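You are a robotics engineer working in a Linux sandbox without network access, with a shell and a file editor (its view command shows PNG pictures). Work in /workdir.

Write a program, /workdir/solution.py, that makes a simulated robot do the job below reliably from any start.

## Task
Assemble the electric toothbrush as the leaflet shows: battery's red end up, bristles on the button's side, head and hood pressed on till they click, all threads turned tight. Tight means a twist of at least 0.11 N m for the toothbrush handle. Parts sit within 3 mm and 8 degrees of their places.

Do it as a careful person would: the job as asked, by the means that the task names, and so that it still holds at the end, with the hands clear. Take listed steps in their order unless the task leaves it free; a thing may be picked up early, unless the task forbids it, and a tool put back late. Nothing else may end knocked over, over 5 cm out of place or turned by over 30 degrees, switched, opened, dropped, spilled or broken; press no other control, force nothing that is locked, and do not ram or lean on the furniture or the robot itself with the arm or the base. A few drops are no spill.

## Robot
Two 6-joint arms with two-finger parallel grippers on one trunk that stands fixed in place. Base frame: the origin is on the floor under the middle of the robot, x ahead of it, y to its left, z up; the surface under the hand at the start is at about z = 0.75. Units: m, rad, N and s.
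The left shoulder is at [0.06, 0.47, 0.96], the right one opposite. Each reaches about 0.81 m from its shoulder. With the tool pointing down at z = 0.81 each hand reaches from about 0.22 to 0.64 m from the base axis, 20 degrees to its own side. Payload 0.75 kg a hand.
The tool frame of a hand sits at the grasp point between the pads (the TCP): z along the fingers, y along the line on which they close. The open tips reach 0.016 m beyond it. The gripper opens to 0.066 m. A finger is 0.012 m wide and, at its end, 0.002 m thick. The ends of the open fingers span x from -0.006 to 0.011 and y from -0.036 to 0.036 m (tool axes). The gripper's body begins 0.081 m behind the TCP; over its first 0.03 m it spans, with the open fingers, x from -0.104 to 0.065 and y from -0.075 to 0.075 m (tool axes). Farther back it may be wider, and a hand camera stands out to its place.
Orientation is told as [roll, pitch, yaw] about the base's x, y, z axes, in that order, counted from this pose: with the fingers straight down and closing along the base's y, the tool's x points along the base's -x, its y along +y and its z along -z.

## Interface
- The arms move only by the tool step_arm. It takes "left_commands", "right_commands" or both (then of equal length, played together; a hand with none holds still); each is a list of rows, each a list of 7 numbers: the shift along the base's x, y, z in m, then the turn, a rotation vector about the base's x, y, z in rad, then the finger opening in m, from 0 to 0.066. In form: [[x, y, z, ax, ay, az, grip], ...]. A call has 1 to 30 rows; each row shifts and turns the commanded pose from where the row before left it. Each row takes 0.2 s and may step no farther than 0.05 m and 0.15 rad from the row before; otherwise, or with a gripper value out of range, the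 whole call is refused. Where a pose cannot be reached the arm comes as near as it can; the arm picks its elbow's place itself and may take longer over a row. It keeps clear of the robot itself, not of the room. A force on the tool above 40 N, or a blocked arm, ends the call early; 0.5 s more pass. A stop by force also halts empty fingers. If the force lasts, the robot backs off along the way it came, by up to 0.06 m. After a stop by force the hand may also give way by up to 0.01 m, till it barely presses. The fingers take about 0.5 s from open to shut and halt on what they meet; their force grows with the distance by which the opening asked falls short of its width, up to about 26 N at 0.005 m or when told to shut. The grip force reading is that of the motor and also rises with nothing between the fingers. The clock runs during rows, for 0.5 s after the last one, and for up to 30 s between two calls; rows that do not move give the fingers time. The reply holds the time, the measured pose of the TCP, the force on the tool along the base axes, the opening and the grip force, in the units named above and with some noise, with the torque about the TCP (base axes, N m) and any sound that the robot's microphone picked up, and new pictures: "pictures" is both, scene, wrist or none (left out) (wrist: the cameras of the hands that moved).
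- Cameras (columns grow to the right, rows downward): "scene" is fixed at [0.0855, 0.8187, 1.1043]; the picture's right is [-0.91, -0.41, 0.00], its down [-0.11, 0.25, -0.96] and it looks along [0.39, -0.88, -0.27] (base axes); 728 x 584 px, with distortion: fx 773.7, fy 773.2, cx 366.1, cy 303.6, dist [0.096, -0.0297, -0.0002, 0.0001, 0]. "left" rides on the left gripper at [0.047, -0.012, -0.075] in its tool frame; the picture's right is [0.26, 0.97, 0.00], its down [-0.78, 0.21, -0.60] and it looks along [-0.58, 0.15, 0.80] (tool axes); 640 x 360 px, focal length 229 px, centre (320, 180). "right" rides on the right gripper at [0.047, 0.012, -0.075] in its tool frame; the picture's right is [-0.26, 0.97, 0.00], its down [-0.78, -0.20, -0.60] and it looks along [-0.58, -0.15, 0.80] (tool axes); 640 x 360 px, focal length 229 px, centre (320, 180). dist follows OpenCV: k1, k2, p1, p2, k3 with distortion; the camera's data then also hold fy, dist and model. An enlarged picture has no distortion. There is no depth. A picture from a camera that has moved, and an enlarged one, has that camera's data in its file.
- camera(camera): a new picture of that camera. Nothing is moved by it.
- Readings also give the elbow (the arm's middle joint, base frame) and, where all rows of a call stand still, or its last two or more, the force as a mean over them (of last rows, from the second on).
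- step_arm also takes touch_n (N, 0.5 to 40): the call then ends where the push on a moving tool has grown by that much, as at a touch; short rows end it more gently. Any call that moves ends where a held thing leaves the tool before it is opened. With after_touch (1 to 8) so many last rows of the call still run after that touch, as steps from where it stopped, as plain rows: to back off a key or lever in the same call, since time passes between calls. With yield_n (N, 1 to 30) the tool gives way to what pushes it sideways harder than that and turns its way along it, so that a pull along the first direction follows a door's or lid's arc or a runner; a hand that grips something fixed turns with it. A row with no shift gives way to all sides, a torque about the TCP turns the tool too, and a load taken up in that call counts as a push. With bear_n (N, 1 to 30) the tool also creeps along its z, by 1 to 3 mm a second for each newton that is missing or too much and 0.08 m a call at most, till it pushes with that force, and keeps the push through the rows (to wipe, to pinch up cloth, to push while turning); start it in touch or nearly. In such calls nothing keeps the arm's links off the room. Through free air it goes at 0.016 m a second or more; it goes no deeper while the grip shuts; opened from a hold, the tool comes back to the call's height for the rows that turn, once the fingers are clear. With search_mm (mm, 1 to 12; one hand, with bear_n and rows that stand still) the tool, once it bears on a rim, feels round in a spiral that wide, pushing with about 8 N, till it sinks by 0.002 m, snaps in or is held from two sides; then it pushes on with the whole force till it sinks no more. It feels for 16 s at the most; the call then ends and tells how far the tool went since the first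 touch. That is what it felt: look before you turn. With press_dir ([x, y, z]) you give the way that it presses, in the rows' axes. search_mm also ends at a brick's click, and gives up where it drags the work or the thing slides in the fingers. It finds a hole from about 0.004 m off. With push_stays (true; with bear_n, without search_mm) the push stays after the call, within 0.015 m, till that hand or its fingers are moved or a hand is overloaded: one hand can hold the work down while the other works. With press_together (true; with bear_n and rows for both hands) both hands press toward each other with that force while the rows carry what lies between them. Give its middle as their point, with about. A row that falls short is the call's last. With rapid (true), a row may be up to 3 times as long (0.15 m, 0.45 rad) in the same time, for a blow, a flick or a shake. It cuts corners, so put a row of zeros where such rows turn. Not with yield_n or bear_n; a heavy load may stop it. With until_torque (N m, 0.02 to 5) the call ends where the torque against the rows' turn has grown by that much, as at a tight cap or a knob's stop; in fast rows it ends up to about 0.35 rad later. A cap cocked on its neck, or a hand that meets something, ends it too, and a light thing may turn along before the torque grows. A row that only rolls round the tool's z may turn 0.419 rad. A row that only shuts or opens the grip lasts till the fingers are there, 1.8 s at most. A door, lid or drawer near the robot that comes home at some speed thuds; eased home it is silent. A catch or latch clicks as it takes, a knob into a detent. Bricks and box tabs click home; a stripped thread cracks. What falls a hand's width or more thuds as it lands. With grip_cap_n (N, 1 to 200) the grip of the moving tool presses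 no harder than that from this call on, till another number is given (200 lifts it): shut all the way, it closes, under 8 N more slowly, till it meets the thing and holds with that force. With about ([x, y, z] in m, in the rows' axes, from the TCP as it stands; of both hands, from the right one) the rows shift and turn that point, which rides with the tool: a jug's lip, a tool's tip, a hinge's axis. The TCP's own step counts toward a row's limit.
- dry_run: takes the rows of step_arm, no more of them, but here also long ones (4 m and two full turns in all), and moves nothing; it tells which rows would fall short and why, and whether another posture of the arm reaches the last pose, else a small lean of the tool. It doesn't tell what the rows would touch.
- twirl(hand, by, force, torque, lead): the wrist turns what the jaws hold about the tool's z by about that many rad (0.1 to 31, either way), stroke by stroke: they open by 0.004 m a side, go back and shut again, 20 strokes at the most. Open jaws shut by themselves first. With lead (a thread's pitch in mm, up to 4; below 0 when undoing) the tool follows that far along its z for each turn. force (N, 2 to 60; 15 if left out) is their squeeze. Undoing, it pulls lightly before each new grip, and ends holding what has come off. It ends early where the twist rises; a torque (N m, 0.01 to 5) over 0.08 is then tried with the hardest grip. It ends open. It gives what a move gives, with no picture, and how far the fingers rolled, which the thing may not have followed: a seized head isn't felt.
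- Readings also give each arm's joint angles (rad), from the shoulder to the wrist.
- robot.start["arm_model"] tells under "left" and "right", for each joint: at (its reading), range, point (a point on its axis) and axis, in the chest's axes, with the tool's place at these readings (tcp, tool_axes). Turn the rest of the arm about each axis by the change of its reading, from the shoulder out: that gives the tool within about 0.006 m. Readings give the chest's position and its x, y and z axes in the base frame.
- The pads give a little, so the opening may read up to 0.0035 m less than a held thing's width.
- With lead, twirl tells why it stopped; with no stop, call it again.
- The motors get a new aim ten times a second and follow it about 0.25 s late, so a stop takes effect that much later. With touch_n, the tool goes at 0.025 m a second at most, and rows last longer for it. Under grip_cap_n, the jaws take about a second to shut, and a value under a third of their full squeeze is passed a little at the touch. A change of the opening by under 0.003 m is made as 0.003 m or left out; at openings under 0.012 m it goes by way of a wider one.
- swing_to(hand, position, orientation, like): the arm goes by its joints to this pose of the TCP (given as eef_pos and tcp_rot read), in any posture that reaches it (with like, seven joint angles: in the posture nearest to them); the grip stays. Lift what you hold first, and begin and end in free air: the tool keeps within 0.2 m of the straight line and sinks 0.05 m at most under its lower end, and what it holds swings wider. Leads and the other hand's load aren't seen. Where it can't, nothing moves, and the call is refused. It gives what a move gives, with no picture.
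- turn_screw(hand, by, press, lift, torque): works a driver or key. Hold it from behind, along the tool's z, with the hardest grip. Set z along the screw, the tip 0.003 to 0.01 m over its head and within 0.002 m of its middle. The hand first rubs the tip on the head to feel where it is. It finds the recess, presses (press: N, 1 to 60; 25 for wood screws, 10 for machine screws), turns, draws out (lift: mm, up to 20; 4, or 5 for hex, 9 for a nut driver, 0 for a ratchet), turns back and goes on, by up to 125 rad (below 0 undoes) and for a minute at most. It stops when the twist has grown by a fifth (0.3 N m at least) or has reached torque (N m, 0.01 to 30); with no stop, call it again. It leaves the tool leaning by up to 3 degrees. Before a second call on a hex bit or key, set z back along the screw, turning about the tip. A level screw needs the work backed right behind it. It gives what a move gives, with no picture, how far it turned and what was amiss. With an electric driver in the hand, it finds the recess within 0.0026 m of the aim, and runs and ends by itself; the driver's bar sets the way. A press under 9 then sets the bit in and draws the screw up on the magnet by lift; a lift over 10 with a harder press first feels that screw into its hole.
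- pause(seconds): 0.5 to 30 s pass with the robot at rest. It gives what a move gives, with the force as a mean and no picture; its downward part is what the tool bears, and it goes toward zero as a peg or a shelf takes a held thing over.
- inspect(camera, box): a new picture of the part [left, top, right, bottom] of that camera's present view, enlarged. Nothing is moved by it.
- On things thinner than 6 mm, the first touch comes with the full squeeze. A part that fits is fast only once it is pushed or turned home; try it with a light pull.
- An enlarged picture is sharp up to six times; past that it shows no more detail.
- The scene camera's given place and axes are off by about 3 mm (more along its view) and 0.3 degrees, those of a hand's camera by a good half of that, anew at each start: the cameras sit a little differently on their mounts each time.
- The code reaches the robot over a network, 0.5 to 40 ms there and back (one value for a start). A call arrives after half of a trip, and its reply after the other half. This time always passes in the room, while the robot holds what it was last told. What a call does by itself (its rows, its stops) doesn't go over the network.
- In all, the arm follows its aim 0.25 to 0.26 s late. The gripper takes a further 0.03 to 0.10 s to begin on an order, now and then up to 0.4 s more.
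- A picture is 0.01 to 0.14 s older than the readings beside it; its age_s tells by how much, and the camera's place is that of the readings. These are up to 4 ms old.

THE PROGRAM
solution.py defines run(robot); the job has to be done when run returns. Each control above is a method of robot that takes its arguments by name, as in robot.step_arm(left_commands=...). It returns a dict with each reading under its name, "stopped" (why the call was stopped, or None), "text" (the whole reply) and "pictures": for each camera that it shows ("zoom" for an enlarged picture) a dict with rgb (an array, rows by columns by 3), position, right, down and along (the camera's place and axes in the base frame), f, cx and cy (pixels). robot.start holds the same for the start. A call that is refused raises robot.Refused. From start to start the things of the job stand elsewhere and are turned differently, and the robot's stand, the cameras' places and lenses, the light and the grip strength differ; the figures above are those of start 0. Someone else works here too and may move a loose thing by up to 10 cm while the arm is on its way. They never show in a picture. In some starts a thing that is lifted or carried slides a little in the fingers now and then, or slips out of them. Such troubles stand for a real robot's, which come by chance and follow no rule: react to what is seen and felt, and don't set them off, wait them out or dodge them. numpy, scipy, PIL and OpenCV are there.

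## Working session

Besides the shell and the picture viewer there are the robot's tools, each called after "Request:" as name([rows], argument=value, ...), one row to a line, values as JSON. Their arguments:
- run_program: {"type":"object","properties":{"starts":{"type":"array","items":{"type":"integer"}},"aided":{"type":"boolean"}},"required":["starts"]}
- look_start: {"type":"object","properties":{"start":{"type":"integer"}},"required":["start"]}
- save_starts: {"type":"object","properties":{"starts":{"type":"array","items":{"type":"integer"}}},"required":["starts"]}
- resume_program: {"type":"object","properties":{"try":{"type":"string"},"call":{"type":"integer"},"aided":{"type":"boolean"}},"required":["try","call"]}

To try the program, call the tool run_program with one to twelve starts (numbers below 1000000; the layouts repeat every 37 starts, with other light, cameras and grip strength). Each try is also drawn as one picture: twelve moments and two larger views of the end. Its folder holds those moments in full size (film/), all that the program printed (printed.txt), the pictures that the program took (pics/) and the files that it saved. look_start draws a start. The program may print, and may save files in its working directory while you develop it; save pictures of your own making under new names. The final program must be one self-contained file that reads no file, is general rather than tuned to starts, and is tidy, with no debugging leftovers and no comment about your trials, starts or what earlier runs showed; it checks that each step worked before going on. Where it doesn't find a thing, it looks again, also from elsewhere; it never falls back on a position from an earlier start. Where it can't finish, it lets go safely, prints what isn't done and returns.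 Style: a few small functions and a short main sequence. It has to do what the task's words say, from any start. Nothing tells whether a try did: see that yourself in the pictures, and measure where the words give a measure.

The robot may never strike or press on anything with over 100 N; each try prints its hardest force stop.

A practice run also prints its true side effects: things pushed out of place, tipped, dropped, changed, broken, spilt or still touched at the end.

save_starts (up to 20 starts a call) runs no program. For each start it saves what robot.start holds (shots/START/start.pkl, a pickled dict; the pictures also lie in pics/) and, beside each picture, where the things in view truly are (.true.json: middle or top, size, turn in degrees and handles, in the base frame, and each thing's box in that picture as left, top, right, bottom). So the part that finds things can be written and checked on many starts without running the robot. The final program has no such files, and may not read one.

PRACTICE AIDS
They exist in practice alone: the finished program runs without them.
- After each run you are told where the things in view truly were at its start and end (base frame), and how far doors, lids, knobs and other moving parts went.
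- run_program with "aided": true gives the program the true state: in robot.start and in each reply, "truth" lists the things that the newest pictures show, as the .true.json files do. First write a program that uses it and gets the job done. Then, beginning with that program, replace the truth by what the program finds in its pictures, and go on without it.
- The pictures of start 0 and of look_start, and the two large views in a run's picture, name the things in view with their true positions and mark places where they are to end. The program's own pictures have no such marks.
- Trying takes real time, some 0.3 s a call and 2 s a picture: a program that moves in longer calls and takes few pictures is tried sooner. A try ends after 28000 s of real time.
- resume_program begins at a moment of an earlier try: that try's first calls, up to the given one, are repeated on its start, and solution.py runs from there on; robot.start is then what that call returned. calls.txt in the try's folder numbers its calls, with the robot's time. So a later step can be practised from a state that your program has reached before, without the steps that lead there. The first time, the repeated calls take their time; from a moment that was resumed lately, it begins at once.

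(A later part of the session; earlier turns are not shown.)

```bash
cd /workdir; cat src/a_geom.py src/b_shapes.py src/c_vision.py
```

```text
import itertools
from collections import namedtuple

import cv2
import numpy as np
from scipy.spatial.transform import Rotation

MM = 1e-3
DEG = np.pi / 180
X, Y, Z = np.eye(3)
DESK = 0.75
RNG = np.random.default_rng(0)


class Mishap(Exception):
    """Something went otherwise than planned."""


# ---------------------------------------------------------------- geometry

def norm(v):
    return np.linalg.norm(v, axis=-1)


def unit(v):
    v = np.asarray(v, float)
    return v / (norm(v)[..., None] + 1e-12)


def turn(rotvec):
    return Rotation.from_rotvec(rotvec).as_matrix()


def rotvec(R):
    return Rotation.from_matrix(R).as_rotvec()


def across(v, axis):
    return v - (v * axis).sum(-1, keepdims=True) * axis


def wrap(a):
    return (a + np.pi) % (2 * np.pi) - np.pi


def heading(a):
    return np.stack([np.cos(a), np.sin(a), 0 * a], -1)


def bearing(v):
    return np.arctan2(v[..., 1], v[..., 0])


def angle(a, b):
    return np.arccos(np.clip((unit(a) * unit(b)).sum(-1), -1, 1))


def arc(a, b):
    """The shortest rotation that takes direction a to direction b."""
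    return turn(unit(np.cross(a, b)) * angle(a, b))


def pose(p=(0, 0, 0), R=np.eye(3)):
    p, R = np.asarray(p, float), np.asarray(R, float)
    T = np.zeros(np.broadcast_shapes(p.shape[:-1], R.shape[:-2]) + (4, 4))
    T[..., :3, :3], T[..., :3, 3], T[..., 3, 3] = R, p, 1
    return T


def moved(T, shift):
    return pose(shift) @ T


def lift(height):
    return pose(Z * height * MM)


def spin(axis, angles):
    angles = np.asarray(angles, float)
    return turn(angles.reshape(-1, 1) * axis).reshape(angles.shape + (3, 3))


def spun(T, angles):
    """T turned round its own z."""
    return T @ pose(R=spin(Z, angles))


def along(p, axis):
    """Poses at p whose z is the given axis."""
    z = unit(axis)
    x = unit(np.cross(np.where(np.abs(z[..., 2:]) > 0.9, Y, Z), z))
    return pose(p, np.stack([x, np.cross(z, x), z], -1))


def inv(T):
    return np.linalg.inv(T)


def place(T, points):
    return np.asarray(points) @ np.swapaxes(T[..., :3, :3], -1, -2) + (
        T[..., :3, 3] if np.ndim(points) == 1 else T[..., None, :3, 3])


def spot(T, height=0.0):
    """The point of a pose's z axis at that height."""
    return T[..., :3, 3] + height * T[..., :3, 2]


def nudge(T, step, about):
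    """T shifted by step[:3] and turned by step[3:] about a point."""
    R = turn(step[..., 3:])
    return pose(about + step[..., :3] - R @ about, R) @ T


def offset(A, B, about):
    """The step for which nudge(B, step, about) is A."""
    D = A @ inv(B)
    return np.r_[place(D, about) - about, rotvec(D[:3, :3])]


# ----------------------------------------------- shapes (given in millimetres)
# Each gives its outline as seen from an eye, tells what it hides, and lists its
# solids: pose, half sizes, and the radius by which they are rounded about z.

class Lathe:
    """A turned solid round z, with its profile and visible rims as (height, radius)."""

    def __init__(self, profile, rims, gap):
        self.profile, self.rims, self.gap = np.array(profile) * MM, np.array(rims) * MM, gap * MM
        self.walls = [(*a, *b) for a, b in zip(self.profile, self.profile[1:]) if b[0] - a[0] > 2.5 * MM]
        self.solids = [(pose(Z * (z0 + z1) / 2), Z * (z1 - z0 + MM) / 2, max(r0, r1))
                       for z0, r0, z1, r1 in self.walls]
        self.height, self.radius = self.profile.max(0)

    def outline(self, eye, coarse):
        rho, phi = norm(eye[:, :2]), bearing(eye)
        parts = []
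        for z0, r0, z1, r1 in self.walls:
            k = (r0 + (r1 - r0) / (z1 - z0) * (eye[:, 2] - z0)) / (rho + 1e-9)
            t = midpoints((z1 - z0) / (self.gap * coarse) + 1)[:, None]
            for side in (1, -1):
                out = heading(phi + side * np.arccos(np.clip(k, -1, 1)))[:, None]
                run = out * (r1 - r0) + Z * (z1 - z0)
                parts.append((out * r0 + Z * z0 + t * run, unit(run) + 0 * t,
                              np.repeat(np.abs(k)[:, None] < 1, len(t), 1)))
        for z, r in self.rims:
            out = heading(phi[:, None] + 2 * np.pi * midpoints(max(8, 2 * np.pi * r / (self.gap * coarse))))
            parts.append((out * r + Z * z, np.cross(Z, out), np.ones(out.shape[:2], bool)))
        return joined(parts)

    def wall(self, z):
        return np.interp(z, *self.profile.T, left=0, right=0)

    def hides(self, points, eye):
        d = eye[:, None] - points
        hidden = norm(points[..., :2]) < 0.97 * np.minimum(*(self.wall(points[..., 2] + dz * MM) for dz in (-0.3, 0.3)))
        for z, r in self.profile:
            t = (z - points[..., 2]) / (d[..., 2] + 1e-12)
            miss = np.hypot(points[..., 0] + t * d[..., 0], points[..., 1] + t * d[..., 1])
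            hidden |= (t > 1e-5) & (t < 1) & (miss < r - 0.1 * MM)
        t = -(points[..., :2] * d[..., :2]).sum(-1) / ((d[..., :2] ** 2).sum(-1) + 1e-12)
        nearest = points + np.clip(t, 0, 1)[..., None] * d
        return hidden | (t > 1e-4) & (norm(nearest[..., :2]) < 0.97 * self.wall(nearest[..., 2]))


class Lines:
    """Straight edges (from, to, the side from which they are seen) on an optional box."""

    def __init__(self, edges, gap, box=None):
        self.points, self.tangents, self.sides = np.moveaxis(np.array(
            [((a + t * (b - a)) * MM, unit(b - a), side) for a, b, side in np.array(edges, float)
             for t in midpoints(norm(b - a) / gap + 1)]), 1, 0)
        self.solids = [(pose(np.array(box[0]) * MM, spin(X, box[2])), np.array(box[1]) * MM, 0)] if box else []

    def outline(self, eye, coarse):
        points = self.points[::coarse] + 0 * eye[:, None]
        return points, 0 * points + self.tangents[::coarse], ((eye[:, None] - points) * self.sides[::coarse]).sum(-1) >= 0

    def hides(self, points, eye):
        return np.zeros(points.shape[:2], bool)


class Group:
    """Several shapes, each with its pose, and screens that only hide them."""

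    def __init__(self, members, height=0, radius=0, screens=()):
        self.members, self.height, self.radius, self.screens = members, height * MM, radius * MM, screens
        self.solids = [(T @ P, half, r) for shape, T in members for P, half, r in shape.solids]

    def outline(self, eye, coarse):
        parts = []
        for shape, T in self.members:
            points, tangents, seen = shape.outline(place(inv(T), eye), coarse)
            parts.append((place(T, points), tangents @ T[:3, :3].T, seen))
        return joined(parts)

    def hides(self, points, eye):
        return np.any([shape.hides(place(inv(T), points), place(inv(T), eye))
                       for shape, T in (*self.members, *self.screens)], 0)


def midpoints(count):
    return (np.arange(int(count)) + 0.5) / int(count)


def joined(parts):
    return [np.concatenate(a, 1) for a in zip(*parts)]


def board(a, b, pegs):
    corners = [(a, b), (-a, b), (-a, -b), (a, -b)]
    edges = []
    for p, q in zip(corners, corners[1:] + corners[:1]):
        out = unit([p[0] + q[0], p[1] + q[1], 0])
        edges += [((*p, 7), (*q, 7), -out), ((*p, 0.5), (*q, 0.5), out)]
    plank = Lines(edges, 2.5, ((0, 0, 4), (a, b, 4), 0))
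    return Group([(plank, pose())] + [(Lathe(profile, profile + rims, 2.5), pose(X * x * MM))
                                      for x, profile, rims in pegs], 8, a)


def leaflet():
    def on_face(x, up, behind=0):
        return np.array([x, -94.3, 2.7]) + spin(X, -30 * DEG) @ (0, behind, up)

    rows = [((-w, up), (w, up)) for w, up in ((210, 0), (200, 7), (200, 139), (200, 270.5), (210, 301.5))]
    columns = [((x, 7), (x, 270.5)) for x in (-200.5, -100.5, 0, 100.5, 200.5)]
    sides = [((x, 0), (x, 301.5)) for x in (-210, 210)]
    edges = [(on_face(*a), on_face(*b), (0, -0.87, 0.5)) for a, b in rows + columns + sides]
    return Group([(Lines(edges, 8, (on_face(0, 150, 50), (211, 50, 153), -30 * DEG)), pose())], 265, 210)


def brush_head():
    """The bristles point along -y."""
    stem = Lathe([(0, 6.65), (9.5, 6.35), (30.5, 3.3), (42.8, 2.6)], [(0, 6.65)], 0.6)
    edges = [((0, -2.5, z), (0, -8.45, z), (0, 0, 0)) for z in (47.35, 62.65)]
    plate = np.array([(2.9, 0, 43.8), (4.8, 0, 48.6), (4.8, 0, 60.5), (4.2, 0, 62.7), (2.6, 0, 64.1), (0, 0, 64.5)])
    for side in (1, -1):
        for a, b in zip(plate * (side, 1, 1), plate[1:] * (side, 1, 1)):
            edges += [(a + Y * y, b + Y * y, unit(np.cross(Y * side, b - a)) + Y * np.sign(y)) for y in (-1, 2.4)]
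    for x, count in ((-2.9, 5), (0, 7), (2.9, 5)):
        for z in 55 + 2.2 * (np.arange(count) - count // 2):
            tuft = 1.15 * heading(np.arange(9) * np.pi / 4)[:, [0, 2, 1]] + (x, -8.45, z)
            edges += [(a, b, (0.1 * x, -1, 0)) for a, b in zip(tuft, tuft[1:]) if abs(a[2] - b[2]) > 0.5]
    return Group([(stem, pose()), (Lines(edges, 0.6, ((0, -3, 54), (4.8, 5.5, 10.5), 0)), pose())], 64.5, 6.65)


SHAPES = {
    "leaflet": leaflet(),
    "battery board": board(70, 40, [(35, [(8, 7.2), (31, 7.2), (34, 4.2)], []),
                                    (-35, [(8, 10.1), (19.5, 10.1)], [(19.5, 7.6)])]),
    "head board": board(95, 40, [(60, [(8, 9.6), (20, 9.6), (24, 5.6)], []), (-60, [(8, 7), (16, 7)], [])]),
    "foot": Lathe([(0.7, 17.45), (24, 13.85), (24, 10.45), (35.1, 10.45), (36, 9.6)],
                  [(0.7, 17.45), (24, 13.85), (24, 10.45), (36, 9.6), (36, 8.3)], 1.2),
    "battery": Lathe([(0.5, 7.1), (48, 7.1), (48.5, 6.5), (48.5, 2.75), (50, 2.75)],
                     [(0.5, 7.1), (37, 7.1), (48, 7.1), (50, 2.75)], 1),
    "handle": Lathe([(0, 13.85), (25, 13.9), (50, 13.55), (75, 12.05), (75, 9.85), (82, 9.85), (83, 8.9),
                     (83, 5), (89, 5), (90, 4), (90, 1.55), (107.5, 1.55)],
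                    [(0, 13.85), (75, 12.05), (75, 9.85), (82, 9.85), (83, 5), (89, 5)], 1.4),
    "ring": Lathe([(0, 8.25), (7.8, 8.25)], [(0, 8.25), (7.8, 8.25), (7.8, 6.1)], 0.7),
    "head": brush_head(),
    "hood": Lathe([(0, 12), (82.4, 12), (84, 10.5)], [(0, 12), (82.4, 12), (84, 10.5)], 1.4),
}
OPEN_FINGERS = Lines([((a[0], side * a[1], a[2]), (b[0], side * b[1], b[2]), (0, 0, 0))
                      for side in (1, -1) for a, b in (((8.84, 32.44, 14.58), (-0.6, 32.44, 14.5)),
                                                       ((-0.6, 32.44, 14.5), (-14.85, 36.32, -25.5)),
                                                       ((8.84, 34.86, 14.58), (12.61, 42.28, -3.42)))], 0.7)

# ------------------------------------------------------------------- vision

class Guess:
    """A pose that is known to within a spread: three shifts (mm), three turns (degrees) about a point."""

    def __init__(self, T, about, spread, shape=None, axes=np.eye(3)):
        self.shape = shape
        self.expect(T, about, spread, axes)

    def expect(self, T, about, spread, axes=np.eye(3)):
        self.T = self.expected = T
        self.about = np.array(about)
        self.root = np.kron(np.eye(2), axes) * spread * np.repeat([MM, DEG], 3)

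    def draw(self, count):
        return nudge(self.T, RNG.normal(size=(count, 6)) @ self.root.T * np.linspace(0, 1.6, count)[:, None] ** 0.3,
                     self.about)


class View(Guess):
    """One picture with its camera, and the edges that it shows."""

    def __init__(self, picture, white=None):
        self.rgb, self.f = picture["rgb"], picture["f"]
        self.centre = np.array([picture["cx"], picture["cy"]]) - 0.5
        if "dist" in picture:
            K = np.array([[self.f, 0, self.centre[0]], [0, self.f, self.centre[1]], [0, 0, 1]])
            self.rgb = cv2.undistort(self.rgb, K, np.array(picture["dist"], float))
        u, _, v = np.linalg.svd(np.array([picture[k] for k in ("right", "down", "along")]).T)
        super().__init__(pose(picture["position"], u @ v), picture["position"], (3, 3, 3, 0.3, 0.3, 0.3))
        self.size = np.array(self.rgb.shape[1::-1])
        self.free = np.ones(self.rgb.shape[:2], np.uint8)
        self.white = white or max(float(np.percentile(self.rgb, 90)), 30)
        light = np.sqrt(self.rgb.astype(np.float32) / self.white + 0.03)
        r, g, b = np.moveaxis(light, 2, 0)
        self.tone = cv2.GaussianBlur(np.dstack([(r + g + b) / 3, 1.3 * (r - g), g - b]), (0, 0), 0.8)
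        slope = np.abs(np.diff(cv2.blur(self.tone, (1, 5)), axis=1))
        self.grain = max(float(np.median(norm(slope))) * 2.5, 0.002)
        self.maps = {}

    def depth(self, points):
        return (points - self.T[:3, 3]) @ self.T[:3, 2]

    def project(self, points):
        q = (points - self.T[:3, 3]) @ self.T[:3, :3]
        return self.f * q[..., :2] / np.maximum(q[..., 2:], 1e-3) + self.centre

    def ray(self, uv):
        q = (np.asarray(uv, float) - self.centre) / self.f
        return np.concatenate([q, np.ones(q.shape[:-1] + (1,))], -1) @ self.T[:3, :3].T

    def pixels(self, uv):
        """Column, row and whether the picture shows that place."""
        u, v = np.moveaxis(np.clip(np.rint(uv), 0, self.size - 1).astype(int), -1, 0)
        return u, v, (np.minimum(u, v) > 3) & (u < self.size[0] - 4) & (v < self.size[1] - 4) & (self.free[v, u] > 0)

    def cover(self, points):
        """Disregard what the hull of these points covers."""
        if self.depth(points).min() > 3 * MM:
            hull = cv2.convexHull(self.project(points).astype(np.int32))
            cv2.fillConvexPoly(self.free, hull, 0)
            cv2.polylines(self.free, [hull], True, 0, 7)

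    def edge_maps(self, slack):
        """For 12 directions, how clear an edge lies within slack pixels."""
        if slack not in self.maps:
            tone = cv2.GaussianBlur(self.tone, (0, 0), 0.8)
            gx, gy = cv2.Sobel(tone, -1, 1, 0, scale=1 / 8), cv2.Sobel(tone, -1, 0, 1, scale=1 / 8)
            xx, xy, yy = (gx * gx).sum(2), (gx * gy).sum(2), (gy * gy).sum(2)
            maps = []
            for c, s, _ in heading(np.arange(12) * np.pi / 12).astype(np.float32):
                square = np.maximum(xx * c * c + 2 * xy * c * s + yy * s * s, 0)
                crosswise, lengthwise = np.sqrt(square), np.sqrt(np.maximum(xx + yy - square, 0))
                m = np.maximum(crosswise - 1.5 * lengthwise - 0.3 * self.grain, 0) / (crosswise + self.grain)
                m = cv2.dilate(cv2.blur(m * self.free, (3, 3)), np.ones((slack + 1 | 1,) * 2, np.uint8))
                maps.append(cv2.GaussianBlur(m, (0, 0), slack / 2.5))
            self.maps[slack] = np.array(maps, np.float16)
        return self.maps[slack]

    def nearest_edges(self, uv, normal, reach):
        """Distance along each normal to the likeliest edge, and how clear that is."""
        s = np.arange(-np.ceil(reach) - 1, np.ceil(reach) + 1.1, 0.5)
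        profile = 0
        for side in (-3, -1.5, 0, 1.5, 3):
            at = uv[:, None] + normal[:, None] * s[:, None] + (side * normal[:, ::-1] * (1, -1))[:, None]
            profile = profile + cv2.remap(self.tone, at.astype(np.float32), None, cv2.INTER_CUBIC,
                                          borderMode=cv2.BORDER_REPLICATE) / 5
        slope, s = norm(profile[:, 2:] - profile[:, :-2]), s[2:-2]
        before, here, after = slope[:, :-2], slope[:, 1:-1], slope[:, 2:]
        clear = np.maximum(here - 0.6 * self.grain, 0) / (here + self.grain)
        clear *= (here >= before) & (here > after)
        k = np.arange(len(uv)), (clear * np.exp(-1.5 * (s / reach) ** 2)).argmax(1)
        fine = 0.25 * (before[k] - after[k]) / np.minimum(before[k] - 2 * here[k] + after[k], -1e-9)
        return s[k[1]] + np.clip(fine, -0.5, 0.5), clear[k]


def trace(view, shape, poses, coarse=1, alike=False):
    """The outline at each pose: points, pixels, their normals, and which of them the view shows."""
    eye = place(inv(poses[:1] if alike else poses), view.T[:3, 3])
    points, tangents, seen = shape.outline(eye, coarse)
    if len(eye) == 1:
        seen = seen & ~shape.hides(points, eye)
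    points, tangents = place(poses, points), tangents @ np.swapaxes(poses[:, :3, :3], 1, 2)
    uv = view.project(points)
    normal = unit(view.project(points + 1e-4 * tangents) - uv)[..., ::-1] * (1, -1)
    return points, uv, normal, seen & view.pixels(uv)[2]


def rate(views, shape, poses, slack, alike=False):
    """A rough edge score for many poses at once."""
    scores = []
    for batch in np.array_split(poses, len(poses) // 1000 + 1):
        total = count = 0
        for view in views:
            _, uv, normal, seen = trace(view, shape, batch, 4, alike)
            u, v, _ = view.pixels(uv)
            direction = np.rint(bearing(normal) * 12 / np.pi).astype(int) % 12
            total = total + (view.edge_maps(slack)[direction, v, u] * seen).sum(1, float)
            count = count + seen.sum(1)
        scores.append(total / (count + 8))
    return np.concatenate(scores)


def edge_terms(view, body, others, reach):
    """Normal equations for a step that lays the body's outline on the edges, and its support."""
    points, uv, normal, seen = (a[0] for a in trace(view, body.shape, body.T[None]))
    for other in others:
        seen &= ~other.shape.hides(place(inv(other.T), points[None]), place(inv(other.T), view.T[None, :3, 3]))[0]
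    if seen.sum() < 5:
        return np.zeros((6, 6)), np.zeros(6), (0, 0)
    points, uv, normal = points[seen], uv[seen], normal[seen]
    miss, clear = view.nearest_edges(uv, normal, reach)
    weight = clear * np.clip(1 - (miss / reach) ** 2, 0, 1) ** 2
    push = np.c_[normal * view.f, -((uv - view.centre) * normal).sum(1)] @ view.T[:3, :3].T
    push /= view.depth(points)[:, None]
    J = np.c_[push, np.cross(points - body.about, push)]
    A = J.T * weight / reach ** 2
    return A @ J, A @ miss, (weight.sum(), seen.sum())


def adjust(views, bodies, reaches=(4, 3, 2.5, 2, 2), cameras=True, seen_at=None):
    """Fit the bodies, and the cameras with them, to the edges. Gives each body's support from 0 to 1.
    With seen_at, the first round takes the edges at which each view alone shows each body, where it does."""
    guesses = list(bodies) + list(views) * cameras
    for reach in reaches:
        H, g = np.zeros((len(guesses), 6, len(guesses), 6)), np.zeros((len(guesses), 6))
        tally = np.zeros((len(bodies), len(views), 2))
        for i, guess in enumerate(guesses):
            H[i, :, i] = inv(guess.root @ guess.root.T)
            g[i] = H[i, :, i] @ offset(guess.expected, guess.T, guess.about)
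        for i, body in enumerate(bodies):
            others = [b for b in bodies if b is not body and norm((b.about - body.about)[:2]) < 0.15]
            for k, view in enumerate(views):
                there = body if seen_at is None else seen_at.get((body, view))
                if there is None:
                    continue
                A, b, tally[i, k] = edge_terms(view, there, others, reach)
                b = b + A @ offset(there.T, body.T, body.about)
                lever = np.eye(6)
                lever[:3, 3:] = np.cross(np.eye(3), body.about - view.about).T
                links = [(i, np.eye(6)), (len(bodies) + k, -lever)][:1 + cameras]
                for m, P in links:
                    g[m] += P.T @ b
                    for n, Q in links:
                        H[m, :, n] += P.T @ A @ Q
        steps = np.linalg.solve(H.reshape(g.size, g.size), g.ravel()).reshape(-1, 6)
        for i, guess in enumerate(guesses):
            guess.T, guess.certainty = nudge(guess.T, steps[i], guess.about), H[i, :, i]
        seen_at = None
    return tally[..., 0].sum(1) / (tally[..., 1].sum(1) + 25)


def hunt(views, body, count=1500, tries=4, slack=6):
    """Fit one body from the best of many poses within its spread. Gives its support."""
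    poses = body.draw(count)
    results = []
    for body.T in poses[np.argsort(-rate(views, body.shape, poses, slack, alike=True))[:tries]]:
        support, = adjust(views, [body], (1.5 * slack, slack, 4, 3, 2.5, 2, 2), cameras=False)
        results.append((support, body.T))
    support, body.T = max(results, key=lambda result: result[0])
    return support


def register(view, shape, T, count=1500):
    """Move the camera so that it sees the shape at T. Gives the support."""
    body = Guess(T, view.about, 1, shape)
    body.root = view.root
    support = hunt([view], body, count)
    view.T = T @ inv(body.T) @ view.T
    return support


def match(views, bodies):
    """Hunt for each body in each view, then fit them all together, without a find that spoils the fit.
    Gives the supports."""
    finds, start = {}, {guess: guess.T for guess in bodies + views}
    for body, view in itertools.product(bodies, views):
        screens = [(b.shape, inv(body.T) @ b.T) for b in bodies if b is not body]
        alone = Guess(body.T, body.about, 1, Group([(body.shape, pose())], screens=screens))
        carried = np.eye(6)
        carried[:3, 3:] = np.cross(np.eye(3), body.about - view.about).T
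        both = np.hstack([body.root, carried @ view.root])
        alone.root = np.linalg.cholesky(both @ both.T)
        if hunt([view], alone, 2000, 4, 7) > 0.25:
            finds[body, view], alone.shape = alone, body.shape

    def fit(without):
        for guess, T in start.items():
            guess.T = T
        kept = {pair: find for pair, find in finds.items() if pair != without}
        return adjust(views, bodies, (2.5, 6, 4, 3, 2.5, 2, 2), seen_at=kept)

    return fit(max([None, *finds][:1 + len(finds) * (len(finds) > 1)],
                   key=lambda without: fit(without).sum() + 0.02 * (without is None)))
```

```bash
cd /workdir; cat src/d_kin.py src/e_arm.py src/f_bench.py
```

```text
# --------------------------------------------------------------- kinematics

TOOL_DOWN = np.diag([-1.0, 1.0, -1.0])
WRIST_TO_TOOL = np.array([[0.0, 0, 1], [0, 1, 0], [-1, 0, 0]])
UPPER_ARM, FOREARM, HAND = np.hypot(0.0595, 0.3), 0.3, 0.1997
ELBOW_BEND = np.arctan2(0.0595, 0.3)
LOW = np.array([-3.05, -1.81, 0.035, -3.05, -1.83, -3.05])
HIGH = np.array([3.05, 1.22, 3.1, 3.05, 2.19, 3.05])


class Chain:
    """The joints of one arm; the left arm mirrors the right."""

    def __init__(self, shoulder, mirror):
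        self.shoulder, self.mirror = np.array(shoulder), mirror

    def frames(self, q):
        """The joints' axes and points, and the tool's pose."""
        q = np.asarray(q, float)
        waist = spin(Z, self.mirror * q[..., 0])
        lean = q[..., 1] + ELBOW_BEND
        elbow = self.shoulder + UPPER_ARM * (waist @ spin(Y, lean))[..., 2]
        forearm = waist @ spin(Y, q[..., 1] + q[..., 2] - np.pi / 2)
        wrist = elbow + FOREARM * forearm[..., 0]
        rolled = forearm @ spin(X, self.mirror * q[..., 3])
        hand = rolled @ spin(Y, q[..., 4]) @ spin(X, self.mirror * q[..., 5])
        axes = [self.mirror * waist[..., 2], waist[..., 1], waist[..., 1],
                self.mirror * forearm[..., 0], rolled[..., 1], self.mirror * hand[..., 0]]
        points = [self.shoulder + 0 * elbow, self.shoulder + 0 * elbow, elbow, wrist, wrist, wrist]
        return np.stack(axes, -2), np.stack(points, -2), pose(wrist + HAND * hand[..., 0], hand @ WRIST_TO_TOOL)

    def tool(self, q):
        return self.frames(q)[2]

    def jacobian(self, q):
        axes, points, T = self.frames(q)
        return np.swapaxes(np.concatenate([np.cross(axes, T[..., None, :3, 3] - points), axes], -1), -1, -2)

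    def solve(self, T, bend, stretch=False):
        """Joint angles for tool poses, with the wrist bent to that sign; NaN where out of reach, unless stretched."""
        d = spot(T, -HAND) - self.shoulder
        waist, far = bearing(d), np.clip(norm(d), 0.1, UPPER_ARM + FOREARM - MM)
        rise = np.arccos((UPPER_ARM ** 2 + far ** 2 - FOREARM ** 2) / (2 * UPPER_ARM * far))
        inner = np.arccos((UPPER_ARM ** 2 + FOREARM ** 2 - far ** 2) / (2 * UPPER_ARM * FOREARM))
        shoulder, elbow = angle(d, Z) - rise - ELBOW_BEND, np.pi - inner + ELBOW_BEND
        forearm = spin(Z, waist) @ spin(Y, shoulder + elbow - np.pi / 2)
        M = np.swapaxes(forearm, -1, -2) @ T[..., :3, :3] @ WRIST_TO_TOOL.T
        pitch = bend * np.arccos(np.clip(M[..., 0, 0], -1, 1))
        roll = np.arctan2(bend * M[..., 1, 0], -bend * M[..., 2, 0])
        twist = np.arctan2(bend * M[..., 0, 1], bend * M[..., 0, 2])
        q = np.stack([self.mirror * waist, shoulder, elbow, self.mirror * roll, pitch, self.mirror * twist], -1)
        return np.where((stretch | (far == norm(d)))[..., None], q, np.nan)


# --------------------------------------------------------------------- arms

WIDE = 66 * MM
PLAY = np.array([2, 13, 8, 4, 5, 3]) * 1e-3
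SAG = np.array([3, 40, 25, 12, 12, 3]) * 1e-3
STIFFNESS = np.array([150, 220, 220, 60, 130, 20])
BIAS_SPREAD = np.r_[[0.003] * 3, [0.006] * 3, [0.025] * 6, [0.03, 0.03, 0.05, 0.1, 0.1, 0.01], [0.0007] * 3, [0.004] * 3]

# Balls (x, y, z, radius) in the tool's frame; a finger's y counts from its pad.
FINGER_BALLS = np.array([(0.5, 1, 14, 1.7), (7.5, 1, 14, 1.7), (-1, 2.5, 8, 2.8), (8, 2.5, 8, 2.8), (-3, 5, 0, 4.5),
                         (9, 5, 0, 4.5), (-4, 8, -10, 7), (9, 8, -10, 7), (-6, 12, -22, 10), (11, 12, -22, 10),
                         (-8, 16, -36, 14), (14, 16, -36, 14), (-10, 17, -58, 16), (11, 17, -58, 16)]) * MM
HAND_BALLS = np.array([(x, y, -91, 24) for x in (-13, 13) for y in (-60, -30, 0, 30, 60)]
                      + [(50, -8, -76, 23), (50, 8, -76, 23), (42, 0, -105, 28), (-55, 0, -110, 35), (-87, 0, -110, 38),
                         (0, 0, -125, 42), (0, 0, -165, 48), (0, 0, -205, 52)]) * MM
FINGERTIPS = np.array([(10, 50, 16), (10, -50, 16), (-15, 0, -20)]) * MM
FINGER_HULLS = [np.array(hull) * MM for hull in (
    [(-1, 0, 15), (9, 0, 15), (9, 3, 15), (16, 1, -22), (16.5, 18, -22), (-14, 3, -22), (-14, 18, -22)],
    [(x, y, z) for y in (4, 24) for x, z in ((15, -22), (21, -27), (25, -33), (25.5, -39), (23, -46),
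                                             (-14, -22), (-22, -40), (-22, -68), (22, -68))])]


class Refusal(Mishap):
    """The robot did not take an order."""


class Arm(Chain):
    """An arm whose soft joints, and whose readings' errors, are allowed for."""

    def __init__(self, robot, side, mirror):
        super().__init__([0.06, -0.47 * mirror, 0.96], mirror)
        self.robot, self.side, self.grip = robot, side, WIDE
        self.note(robot.start)
        self.aim, self.sag, self.drift = self.reading, np.array([0, -16, -7, 0, 0, 0]) * 1e-3, np.zeros(6)
        self.lens = View(robot.start["pictures"][side])
        self.mount = self.told_mount = self.lens.T = inv(self.reading) @ self.lens.T
        for hull in self.finger_hulls(pose()):
            self.lens.cover(hull)
        self.bias, self.doubt, self.sightings, self.tweak = 0 * BIAS_SPREAD, np.diag(BIAS_SPREAD ** 2), [], pose()
        self.load = self.hold = self.white = None
        self.clicked = self.knows_fingers = False

    def note(self, reply):
        position, angles, joints, self.gap = (reply[f"{self.side}_{key}"]
                                              for key in ("eef_pos", "tcp_rot", "joint angles", "finger_gap"))
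        self.reply, self.q = reply, np.delete(joints, 2)
        self.reading = pose(position, Rotation.from_euler("xyz", angles).as_matrix() @ TOOL_DOWN)

    # What the readings mean

    def model(self, q, bias=None):
        """Where the tool truly is at these joint readings."""
        bias = self.bias if bias is None else bias
        axes, points, T = self.frames(q)
        lever = np.cross(axes, spot(T, -0.1)[..., None, :] - points)[..., 2]
        T = self.tool(q + bias[6:12] + bias[12:18] * lever)
        return nudge(T, bias[:6], self.shoulder) @ pose(bias[18:21], turn(bias[21:]))

    def error(self, q):
        return inv(self.tool(q)) @ self.model(q) @ self.tweak

    @property
    def T(self):
        return self.reading @ self.error(self.q)

    def reach(self, T, bend=None):
        """The joint readings at which the tool truly is at T; NaN where out of reach."""
        bend = np.sign(self.q[4]) if bend is None else bend
        q = self.solve(T, bend, stretch=True)
        for _ in range(3):
            told = T @ inv(self.error(q))
            q = self.solve(told, bend, stretch=True)
        return self.solve(told, bend)

    def sensitivity(self, q):
        """How the camera's pose follows from each term of the bias."""
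        C = self.model(q) @ self.mount
        return np.stack([offset(self.model(q, self.bias + d) @ self.mount, C, C[:3, 3]) * 1e5
                         for d in np.eye(len(self.bias)) * 1e-5], 1)

    def calibrate(self):
        """Fit the bias to all views whose true pose was found."""
        scatter = np.diag(np.repeat([0.6 * MM, 0.12 * DEG], 3) ** 2)
        self.tweak = pose()
        for _ in range(3):
            H, g = np.diag(BIAS_SPREAD ** -2.0), -self.bias / BIAS_SPREAD ** 2
            for view in self.sightings:
                C = view.reading @ self.error(view.q) @ self.mount
                J = self.sensitivity(view.q)
                weighted = J.T @ inv(inv(view.certainty) + scatter)
                H, g = H + weighted @ J, g + weighted @ offset(view.T, C, C[:3, 3])
            self.doubt = inv(H)
            self.bias = self.bias + self.doubt @ g

    def place_camera(self, view):
        """Give a view of this hand's camera its likely true pose."""
        view.q, view.reading = self.q, view.T @ inv(self.told_mount)
        view.T = view.expected = view.reading @ self.error(self.q) @ self.mount
        view.about = view.T[:3, 3]
        J = self.sensitivity(self.q)
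        view.root = np.linalg.cholesky(J @ self.doubt @ J.T + np.diag(np.repeat([MM, 0.25 * DEG], 3) ** 2))

    def trust(self, view):
        """Take the pose found for this view as true, for moves near it."""
        self.tweak = self.tweak @ inv(view.reading @ self.error(view.q)) @ view.T @ inv(self.mount)

    def find_fingers(self, view):
        """Find from the open fingers how the camera sits on the hand."""
        view.free[:], view.maps = 1, {}
        view.expect(self.mount, self.mount[:3, 3], (1.7, 1.7, 1.7, 0.15, 0.15, 0.15))
        if register(view, OPEN_FINGERS, pose()) > 0.5:
            self.mount = self.lens.T = view.T
            self.knows_fingers = True

    def balls(self, q, gap):
        """Centres and radii of balls that enclose the arm."""
        finger = FINGER_BALLS + (0, gap / 2, 0, 0)
        local = np.vstack([finger, finger * (1, -1, 1, 1), HAND_BALLS])
        joints = self.frames(q)[1]
        forearm = joints[..., 2:3, :] + np.linspace(0, 0.85, 5)[:, None] * (joints[..., 3:4, :] - joints[..., 2:3, :])
        centres = np.concatenate([place(self.model(q) @ self.tweak, local[:, :3]), forearm], -2)
        return centres, np.r_[local[:, 3], [0.06] * 5]

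    def finger_hulls(self, T):
        return [place(T, (hull + Y * self.gap / 2) * (1, side, 1)) for hull in FINGER_HULLS for side in (1, -1)]

    # Moving

    def act(self, control, aim, **arguments):
        try:
            self.note(getattr(self.robot, control)(**arguments))
        except self.robot.Refused as refusal:
            raise Refusal(f"the {self.side} arm refused a move: {refusal}")
        self.aim = aim
        self.clicked |= any(sound in str(self.reply.get("heard")) for sound in ("snap", "click"))
        if self.reply["stopped"] or any("out of reach" in key for key in self.reply):
            self.aim = self.reading
            raise Mishap(f"the {self.side} arm stopped: {self.reply['stopped'] or 'out of reach'}")

    def aimed(self):
        """The joint angles that the motors aim for."""
        return self.q + wrap(self.solve(self.aim, np.sign(self.q[4]), stretch=True) - self.q)

    def lead(self, q, before):
        """The aim that brings the joints to q: past it by their sag, and by their play in the way they go."""
        self.drift = np.where(np.abs(q - before) > 1e-3, np.sign(q - before), self.drift)
        return q + self.sag + PLAY * self.drift

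    def learn_sag(self, aim, before):
        went = np.abs(self.q - before) > 3 * PLAY
        self.sag = np.where(went, np.clip(aim - self.q - PLAY * self.drift, -SAG, SAG), self.sag)

    def swing(self, q):
        """Go to a posture with all joints together, in short legs that end with the wrist bent."""
        before, aim = self.q, self.lead(q, self.q)
        way = np.linspace(before, aim, 100, endpoint=False)
        way = way[np.abs(way[:, 4]) > 0.25]
        count = int(np.abs((aim - before) / (0.7, 0.7, 0.9, 1.2, 1.2, 3)).max()) + 1
        for leg in [*way[np.arange(1, count) * len(way) // count], aim]:
            T = self.tool(leg)
            try:
                self.act("swing_to", T, hand=self.side, position=T[:3, 3].tolist(), like=np.insert(leg, 2, 0).tolist(),
                         orientation=Rotation.from_matrix(T[:3, :3] @ TOOL_DOWN).as_euler("xyz").tolist())
            except Refusal:
                LOG('refused', self.side, q=self.q, to=leg)
                self.steer(leg)
        self.learn_sag(aim, before)

    def steer(self, *aims):
        """Lead the joints' aim evenly through these postures."""
        way = [self.aimed()]
        for aim in aims:
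            way += list(np.linspace(way[-1], aim, int(np.abs(aim - way[-1]) @ (18, 18, 12, 8, 8, 7.5)) + 2)[1:])
        self.follow(self.tool(way[1:]))

    def follow(self, aims):
        for first in range(0, len(aims), 30):
            way = [self.aim, *aims[first:first + 30]]
            rows = [[*offset(b, a, a[:3, 3]).round(9).tolist(), self.grip] for a, b in zip(way, way[1:])]
            self.act("step_arm", way[-1], **{self.side + "_commands": rows})

    def glide(self, *goals, pace=8 * MM):
        """Go in straight lines through these true poses."""
        T, q, aims = self.T, self.q, []
        for goal in goals:
            step = offset(goal, T, T[:3, 3])
            count = int(max(norm(step[:3]) / pace, norm(step[3:]) / 0.08)) + 1
            for following in self.reach(nudge(T, np.linspace(0, step, count + 1)[1:], T[:3, 3])):
                if not np.abs(following - q).max() < 0.5:
                    raise Mishap(f"the {self.side} arm cannot go straight there")
                aims.append(self.lead(following, q))
                q = following
            T = goal
        self.follow(self.tool(aims))

    def shift(self, *steps, pace=8 * MM):
        """Shift the aim without turning it, which the arm follows the most finely."""
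        T, aims = self.T, [self.aim]
        told = self.tool(self.reach(moved(T, np.vstack([0 * Z, np.eye(3) * MM]))))[:, :3, 3]
        for step in np.array(steps) @ (told[1:] - told[0]) / MM:
            if not np.isfinite(step).all():
                raise Mishap(f"the {self.side} arm is stretched out")
            count = int(norm(step) / pace) + 1
            aims += list(moved(aims[-1], np.linspace(0, step, count + 1)[1:]))
        self.follow(aims[1:])

    def miss(self, T, point):
        return place(T, point) - place(self.T, point)

    def advance(self, T, point, way, stride, give=6 * MM):
        """Go step by step along the way till a point of the tool is at its place in T; ease off if it is held up."""
        lag, miss = 0, self.miss(T, point)
        for _ in range(40):
            left = miss @ way
            if left < 0.7 * MM:
                return
            step = min(left, stride)
            self.shift(way * step + 0.7 * across(miss, way))
            miss = self.miss(T, point)
            lag = max(lag + step - 1.15 * (left - miss @ way), 0)
            if lag > give or lag > give / 3 and self.reply[self.side + "_force"] @ way < -20:
                return self.shift(-way * lag)

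    def approach(self, T, point, way, within):
        """Bring a point of the tool to its place in T, arriving along the way, so that friction acts alike."""
        for _ in range(3):
            self.glide(moved(T, -way * 32 * MM), moved(T, -way * 20 * MM))
            self.advance(moved(T, -way * 8 * MM), point, way, 3 * MM, 12 * MM)
            self.advance(T, point, way, 3 * MM, 4 * MM)
            if norm(across(self.miss(T, point), way)) < within:
                break

    def bear(self, posture, force, point):
        """The aim that adds to a posture's aim a push straight down at a point of the tool."""
        T = self.tool(self.q)
        wrench = np.r_[-Z, np.cross(T[:3, :3] @ point, -Z)]
        return posture + np.multiply.outer(force, wrench @ self.jacobian(self.q) / STIFFNESS)

    def relaxed(self):
        """The aim at which the arm stays where it is and presses on nothing."""
        return self.q + self.sag

    def roll(self, aim, by):
        """Roll the wrist round the tool's z from this aim. Gives the twist that it takes toward the end."""
        twists = []
        for share in (0.4, 0.5, 0.6, 0.7, 0.8, 0.9, 1):
            self.steer(aim + np.eye(6)[5] * self.mirror * by * share)
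            twists.append(-np.sign(by) * (self.reply[self.side + "_moment"] @ self.reading[:3, 2]))
        LOG('roll', '', twists)
        return np.mean(twists)

    def fingers(self, opening):
        self.grip = float(np.clip(opening, 0, WIDE))
        self.follow([self.aim])


# ------------------------------------------------- the bench and ways over it

LANDMARKS = ("leaflet", "battery board", "head board")
STAND = [(pose((0, 0, 0.6)), np.array([0.19, 0.7, 0.24]), 0)] + [
    (pose((0.06, y, 0.9)), Z * 0.1, 0.09) for y in (0.47, -0.47)]
PARKED = np.array([0.2, -0.35, 1.75, 0, 1.5, 0.2])
SIGHT = unit([-0.18, 0, 1])


def distance(solids, points):
    """How far each point is from the nearest solid."""
    least = np.full(points.shape[:-1], np.inf)
    for T, half, radius in solids:
        a, b, c = np.moveaxis(np.abs((points - T[:3, 3]) @ T[:3, :3]) - half, -1, 0)
        side = np.hypot(np.maximum(a, 0), np.maximum(b, 0)) + np.minimum(np.maximum(a, b), 0) - radius
        least = np.minimum(least, np.hypot(np.maximum(side, 0), np.maximum(c, 0)) + np.minimum(np.maximum(side, c), 0))
    return least


def core(shape, count=7):
    """Points on a part's axis, from end to end."""
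    return np.linspace(0, shape.height, count)[:, None] * Z


def envelope(shape, T, low=0, high=np.inf):
    """Points round a part, between two heights."""
    heights = np.linspace(max(low, 0), min(high, shape.height), 3)[:, None, None]
    return place(T, (heights * Z + shape.radius * 1.1 * heading(np.arange(6) * np.pi / 3)).reshape(-1, 3))


def awkwardness(q):
    """A cost for postures near the joints' limits, a stretched elbow or a straight wrist; inf beyond them."""
    cost = (0.3 * q[..., 3] ** 2 + 0.03 * q[..., 5] ** 2 + 8 * np.maximum(0.7 - np.abs(q[..., 4]), 0) ** 2
            + 2 * np.maximum(1.0 - q[..., 2], 0) ** 2)
    allowed = ((q > LOW + 0.1) & (q < HIGH - 0.1)).all(-1) & (q[..., 2] > 0.55) & (np.abs(q[..., 4]) > 0.25)
    return np.where(allowed, cost, np.inf)


def postures(arm, T):
    """The easier of the two postures for each true pose, and its cost."""
    q = np.stack([arm.reach(T, bend) for bend in (1, -1)])
    cost = awkwardness(q)
    return np.where((cost[0] <= cost[1])[..., None], *q), cost.min(0)


class Bench:
    """The arms and what is known of the things before them."""

    def __init__(self, robot):
        self.robot = robot
        self.arms = [Arm(robot, "left", -1), Arm(robot, "right", 1)]
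        self.shapes, self.at, self.scene_fix = dict(SHAPES), {}, pose()
        self.built, self.unexplored, self.mishaps = {"foot": 0}, 0.1, 0

    def note_seat(self, name, height):
        """Count a part as belonging to the toothbrush, which goes by the foot's name, at this height (mm)."""
        self.built[name] = height
        members = [(SHAPES[part], lift(z)) for part, z in self.built.items() if part != "battery" or name == part]
        self.shapes["foot"] = Group(members, max(T[2, 3] + shape.height for shape, T in members) / MM, 17.45)

    def holder(self, name):
        return next((arm for arm in self.arms if arm.load == name), None)

    def free_arms(self):
        return [arm for arm in self.arms if not arm.load]

    def other(self, arm):
        return self.arms[arm is self.arms[0]]

    def group(self, names):
        return Group([(self.shapes[name], T) for name, T in self.at.items() if name in names])

    def room(self, points, skip=()):
        """How far each point is from the things, and from the desk with the unexplored height over it."""
        solids = STAND + self.group(set(self.at) - set(skip)).solids
        return np.minimum(distance(solids, points), points[..., 2] - DESK - self.unexplored)

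    def clearance(self, arm, q, gap, skip=()):
        """How far the arm is from all things in each posture; its body is counted a little larger."""
        centres, radii = arm.balls(q, gap)
        return (self.room(centres, skip) - radii - np.clip(radii - 8 * MM, 0, 4 * MM)).min(-1)

    def leeway(self, arm, q):
        """The clearance with the arm's load and the other arm counted in."""
        least = self.clearance(arm, q, arm.gap)
        if arm.load:
            shape = self.shapes[arm.load]
            axis = place(arm.model(q) @ arm.tweak @ arm.hold, core(shape))
            least = np.minimum(least, self.room(axis).min(-1) - shape.radius)
        return np.minimum(least, self.between_arms(arm, q))

    def between_arms(self, arm, q):
        (mine, r), (theirs, s) = arm.balls(q, arm.gap), self.other(arm).balls(self.other(arm).q, WIDE)
        return (norm(mine[..., r > 0.012, None, :] - theirs[s > 0.012]) - s[s > 0.012] - r[r > 0.012, None]).min(
            (-1, -2)) - 0.03

    def route(self, arm, goal):
        """Postures that lead to the goal by the lowest clear way, or None."""
        ends = np.array([arm.q, goal])
        tools, spare = arm.model(ends), self.leeway(arm, ends)

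        def clear(a, b):
            q = np.linspace(a, b, int(np.abs(a - b).max() / 0.035) + 3)
            away = norm(arm.model(q)[:, None, :3, 3] - tools[:, :3, 3])
            return (self.leeway(arm, q) > np.minimum((spare - 2 * MM + 0.2 * away).min(1), 20 * MM)).all()

        def detours(q, T):
            inward = unit(across(arm.shoulder - T[:3, 3], Z))
            steps = np.array([Z * up + inward * back for up in (0.03, 0.06, 0.1, 0.15, 0.22) for back in (0, 0.06, 0.15)])
            ways = zip(norm(steps), arm.reach(moved(T, steps), np.sign(q[4])))
            return [(0, q)] + [(c, w) for c, w in ways if np.isfinite(awkwardness(w)) and clear(q, w)]

        if self.between_arms(arm, goal) < 0:
            return None
        if clear(*ends):
            return [goal]
        outs, ins = (detours(q, T) for q, T in zip(ends, tools))
        for _, a, b in sorted(((c + d, a, b) for c, a in outs for d, b in ins), key=lambda way: way[0]):
            if clear(a, b):
                return [q for q in (a, b) if np.abs(q - ends).max(1).min() > 0] + [goal]

    def travel(self, arm, goal):
        way = self.route(arm, goal)
        if way is None and np.abs(self.other(arm).q - PARKED).max() > 0.1 and goal is not PARKED:
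            self.travel(self.other(arm), PARKED)
            way = self.route(arm, goal)
        if way is None:
            raise Mishap(f"the {arm.side} arm has no clear way")
        for q in way:
            arm.swing(q)

    def area(self, step):
        """A grid over the desk in front of the leaflet and beside it."""
        grid = np.mgrid[-0.46:0.46:step, -0.34:0:step, :1].reshape(3, -1).T
        points = place(self.at["leaflet"], grid)
        return points[distance(self.group(["leaflet"]).solids, points + Z * 5 * MM) > 3 * MM]

    def viewpoints(self, arm, points, near, far, count=600):
        """Clear postures from which the hand's camera sees one of the points above its fingers, and their costs."""
        point = RNG.choice(np.reshape(points, (-1, 3)), count)
        swing, tilt, roll, away = RNG.uniform((-1.2, -0.2, -np.pi, near), (1.2, 1.5, np.pi, far), (count, 4)).T
        R = spin(Z, bearing(point - arm.shoulder) + swing) @ spin(Y, -tilt) @ TOOL_DOWN @ spin(Z, roll)
        sight = unit(SIGHT + RNG.normal(size=(count, 3)) * 0.07) * away[:, None]
        q, cost = postures(arm, pose(point, R) @ pose(-arm.mount[:3, 3] - sight))
        q, cost = q[cost < 2], cost[cost < 2]
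        clear = self.clearance(arm, q, WIDE) > 0.025
        return q[clear], cost[clear]

    def in_sight(self, arm, eyes, point, skip):
        """Whether nothing but the skipped things lies between the point and each eye."""
        line = point + np.linspace(0.08, 1, 24)[:, None] * (eyes[:, None] - point)
        other = self.other(arm)
        centres, radii = other.balls(other.q, other.gap)
        return (self.room(line, skip) > MM).all(1) & (norm(line[:, :, None] - centres) > radii).all((1, 2))

    def watch(self, arm, region, near, far, merit, skip):
        """Bring the hand's camera to where it sees a region of points from the direction of most merit."""
        point = region.mean(0)
        q, cost = self.viewpoints(arm, point, near, far, 3000)
        tools = arm.model(q)
        eyes = place(tools, arm.mount[:3, 3])
        shown = arm.lens.pixels(arm.lens.project(place(inv(tools), region)))[2].mean(1)
        cost += 0.2 * np.abs(q - arm.q).max(1) - merit(eyes - point) - 4 * shown
        cost += 2 * ~self.in_sight(arm, eyes, point, skip) + 10 * (self.between_arms(arm, q) < 0.02)
        self.travel_to_any(arm, q[np.argsort(cost)[:4]])

    def travel_to_any(self, arm, goals):
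        for goal in goals:
            try:
                return self.travel(arm, goal)
            except Mishap:
                pass
        raise Mishap(f"the {arm.side} arm found no place to look from")

    # Pictures

    def picture(self, arm=None, region=None):
        """A view from a hand's camera, or the scene camera; enlarged to a region of points, or None if it misses it."""
        camera = arm.side if arm else "scene"
        if region is None:
            view = View(self.robot.camera(camera=camera)["pictures"][camera])
        else:
            lens, in_hand = arm.lens, place(inv(arm.T), region)
            uv = np.clip(lens.project(in_hand), 0, lens.size)
            if lens.depth(in_hand).max() < 0 or np.ptp(uv, axis=0).min() == 0:
                return None
            half = lens.size / 2 * np.clip(((np.ptp(uv, axis=0) + 10) / lens.size).max(), 1 / 6, 1)
            middle = np.clip((uv.min(0) + uv.max(0)) / 2, half, lens.size - half)
            box = np.rint(np.r_[middle - half, middle + half]).astype(int).tolist()
            view = View(self.robot.inspect(camera=camera, box=box)["pictures"]["zoom"], arm.white)
        if arm:
            arm.place_camera(view)
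        else:
            view.told = view.T
            view.T = view.expected = self.scene_fix @ view.T
        self.cover_arms(view, arm, np.inf if region is None else view.depth(region.mean(0)))
        return view

    def cover_arms(self, view, owner, depth):
        ring = heading(np.arange(10) * np.pi / 5) @ view.T[:3, :3].T
        for arm in self.arms:
            if arm is owner:
                hulls = arm.finger_hulls(view.T @ inv(arm.mount))
            else:
                hulls = [c + r * ring for c, r in zip(*arm.balls(arm.q, arm.gap)) if r > 15 * MM] + arm.finger_hulls(arm.T)
                hulls = [hull for hull in hulls if view.depth(hull.mean(0)) < depth]
            for hull in hulls:
                view.cover(hull)
```

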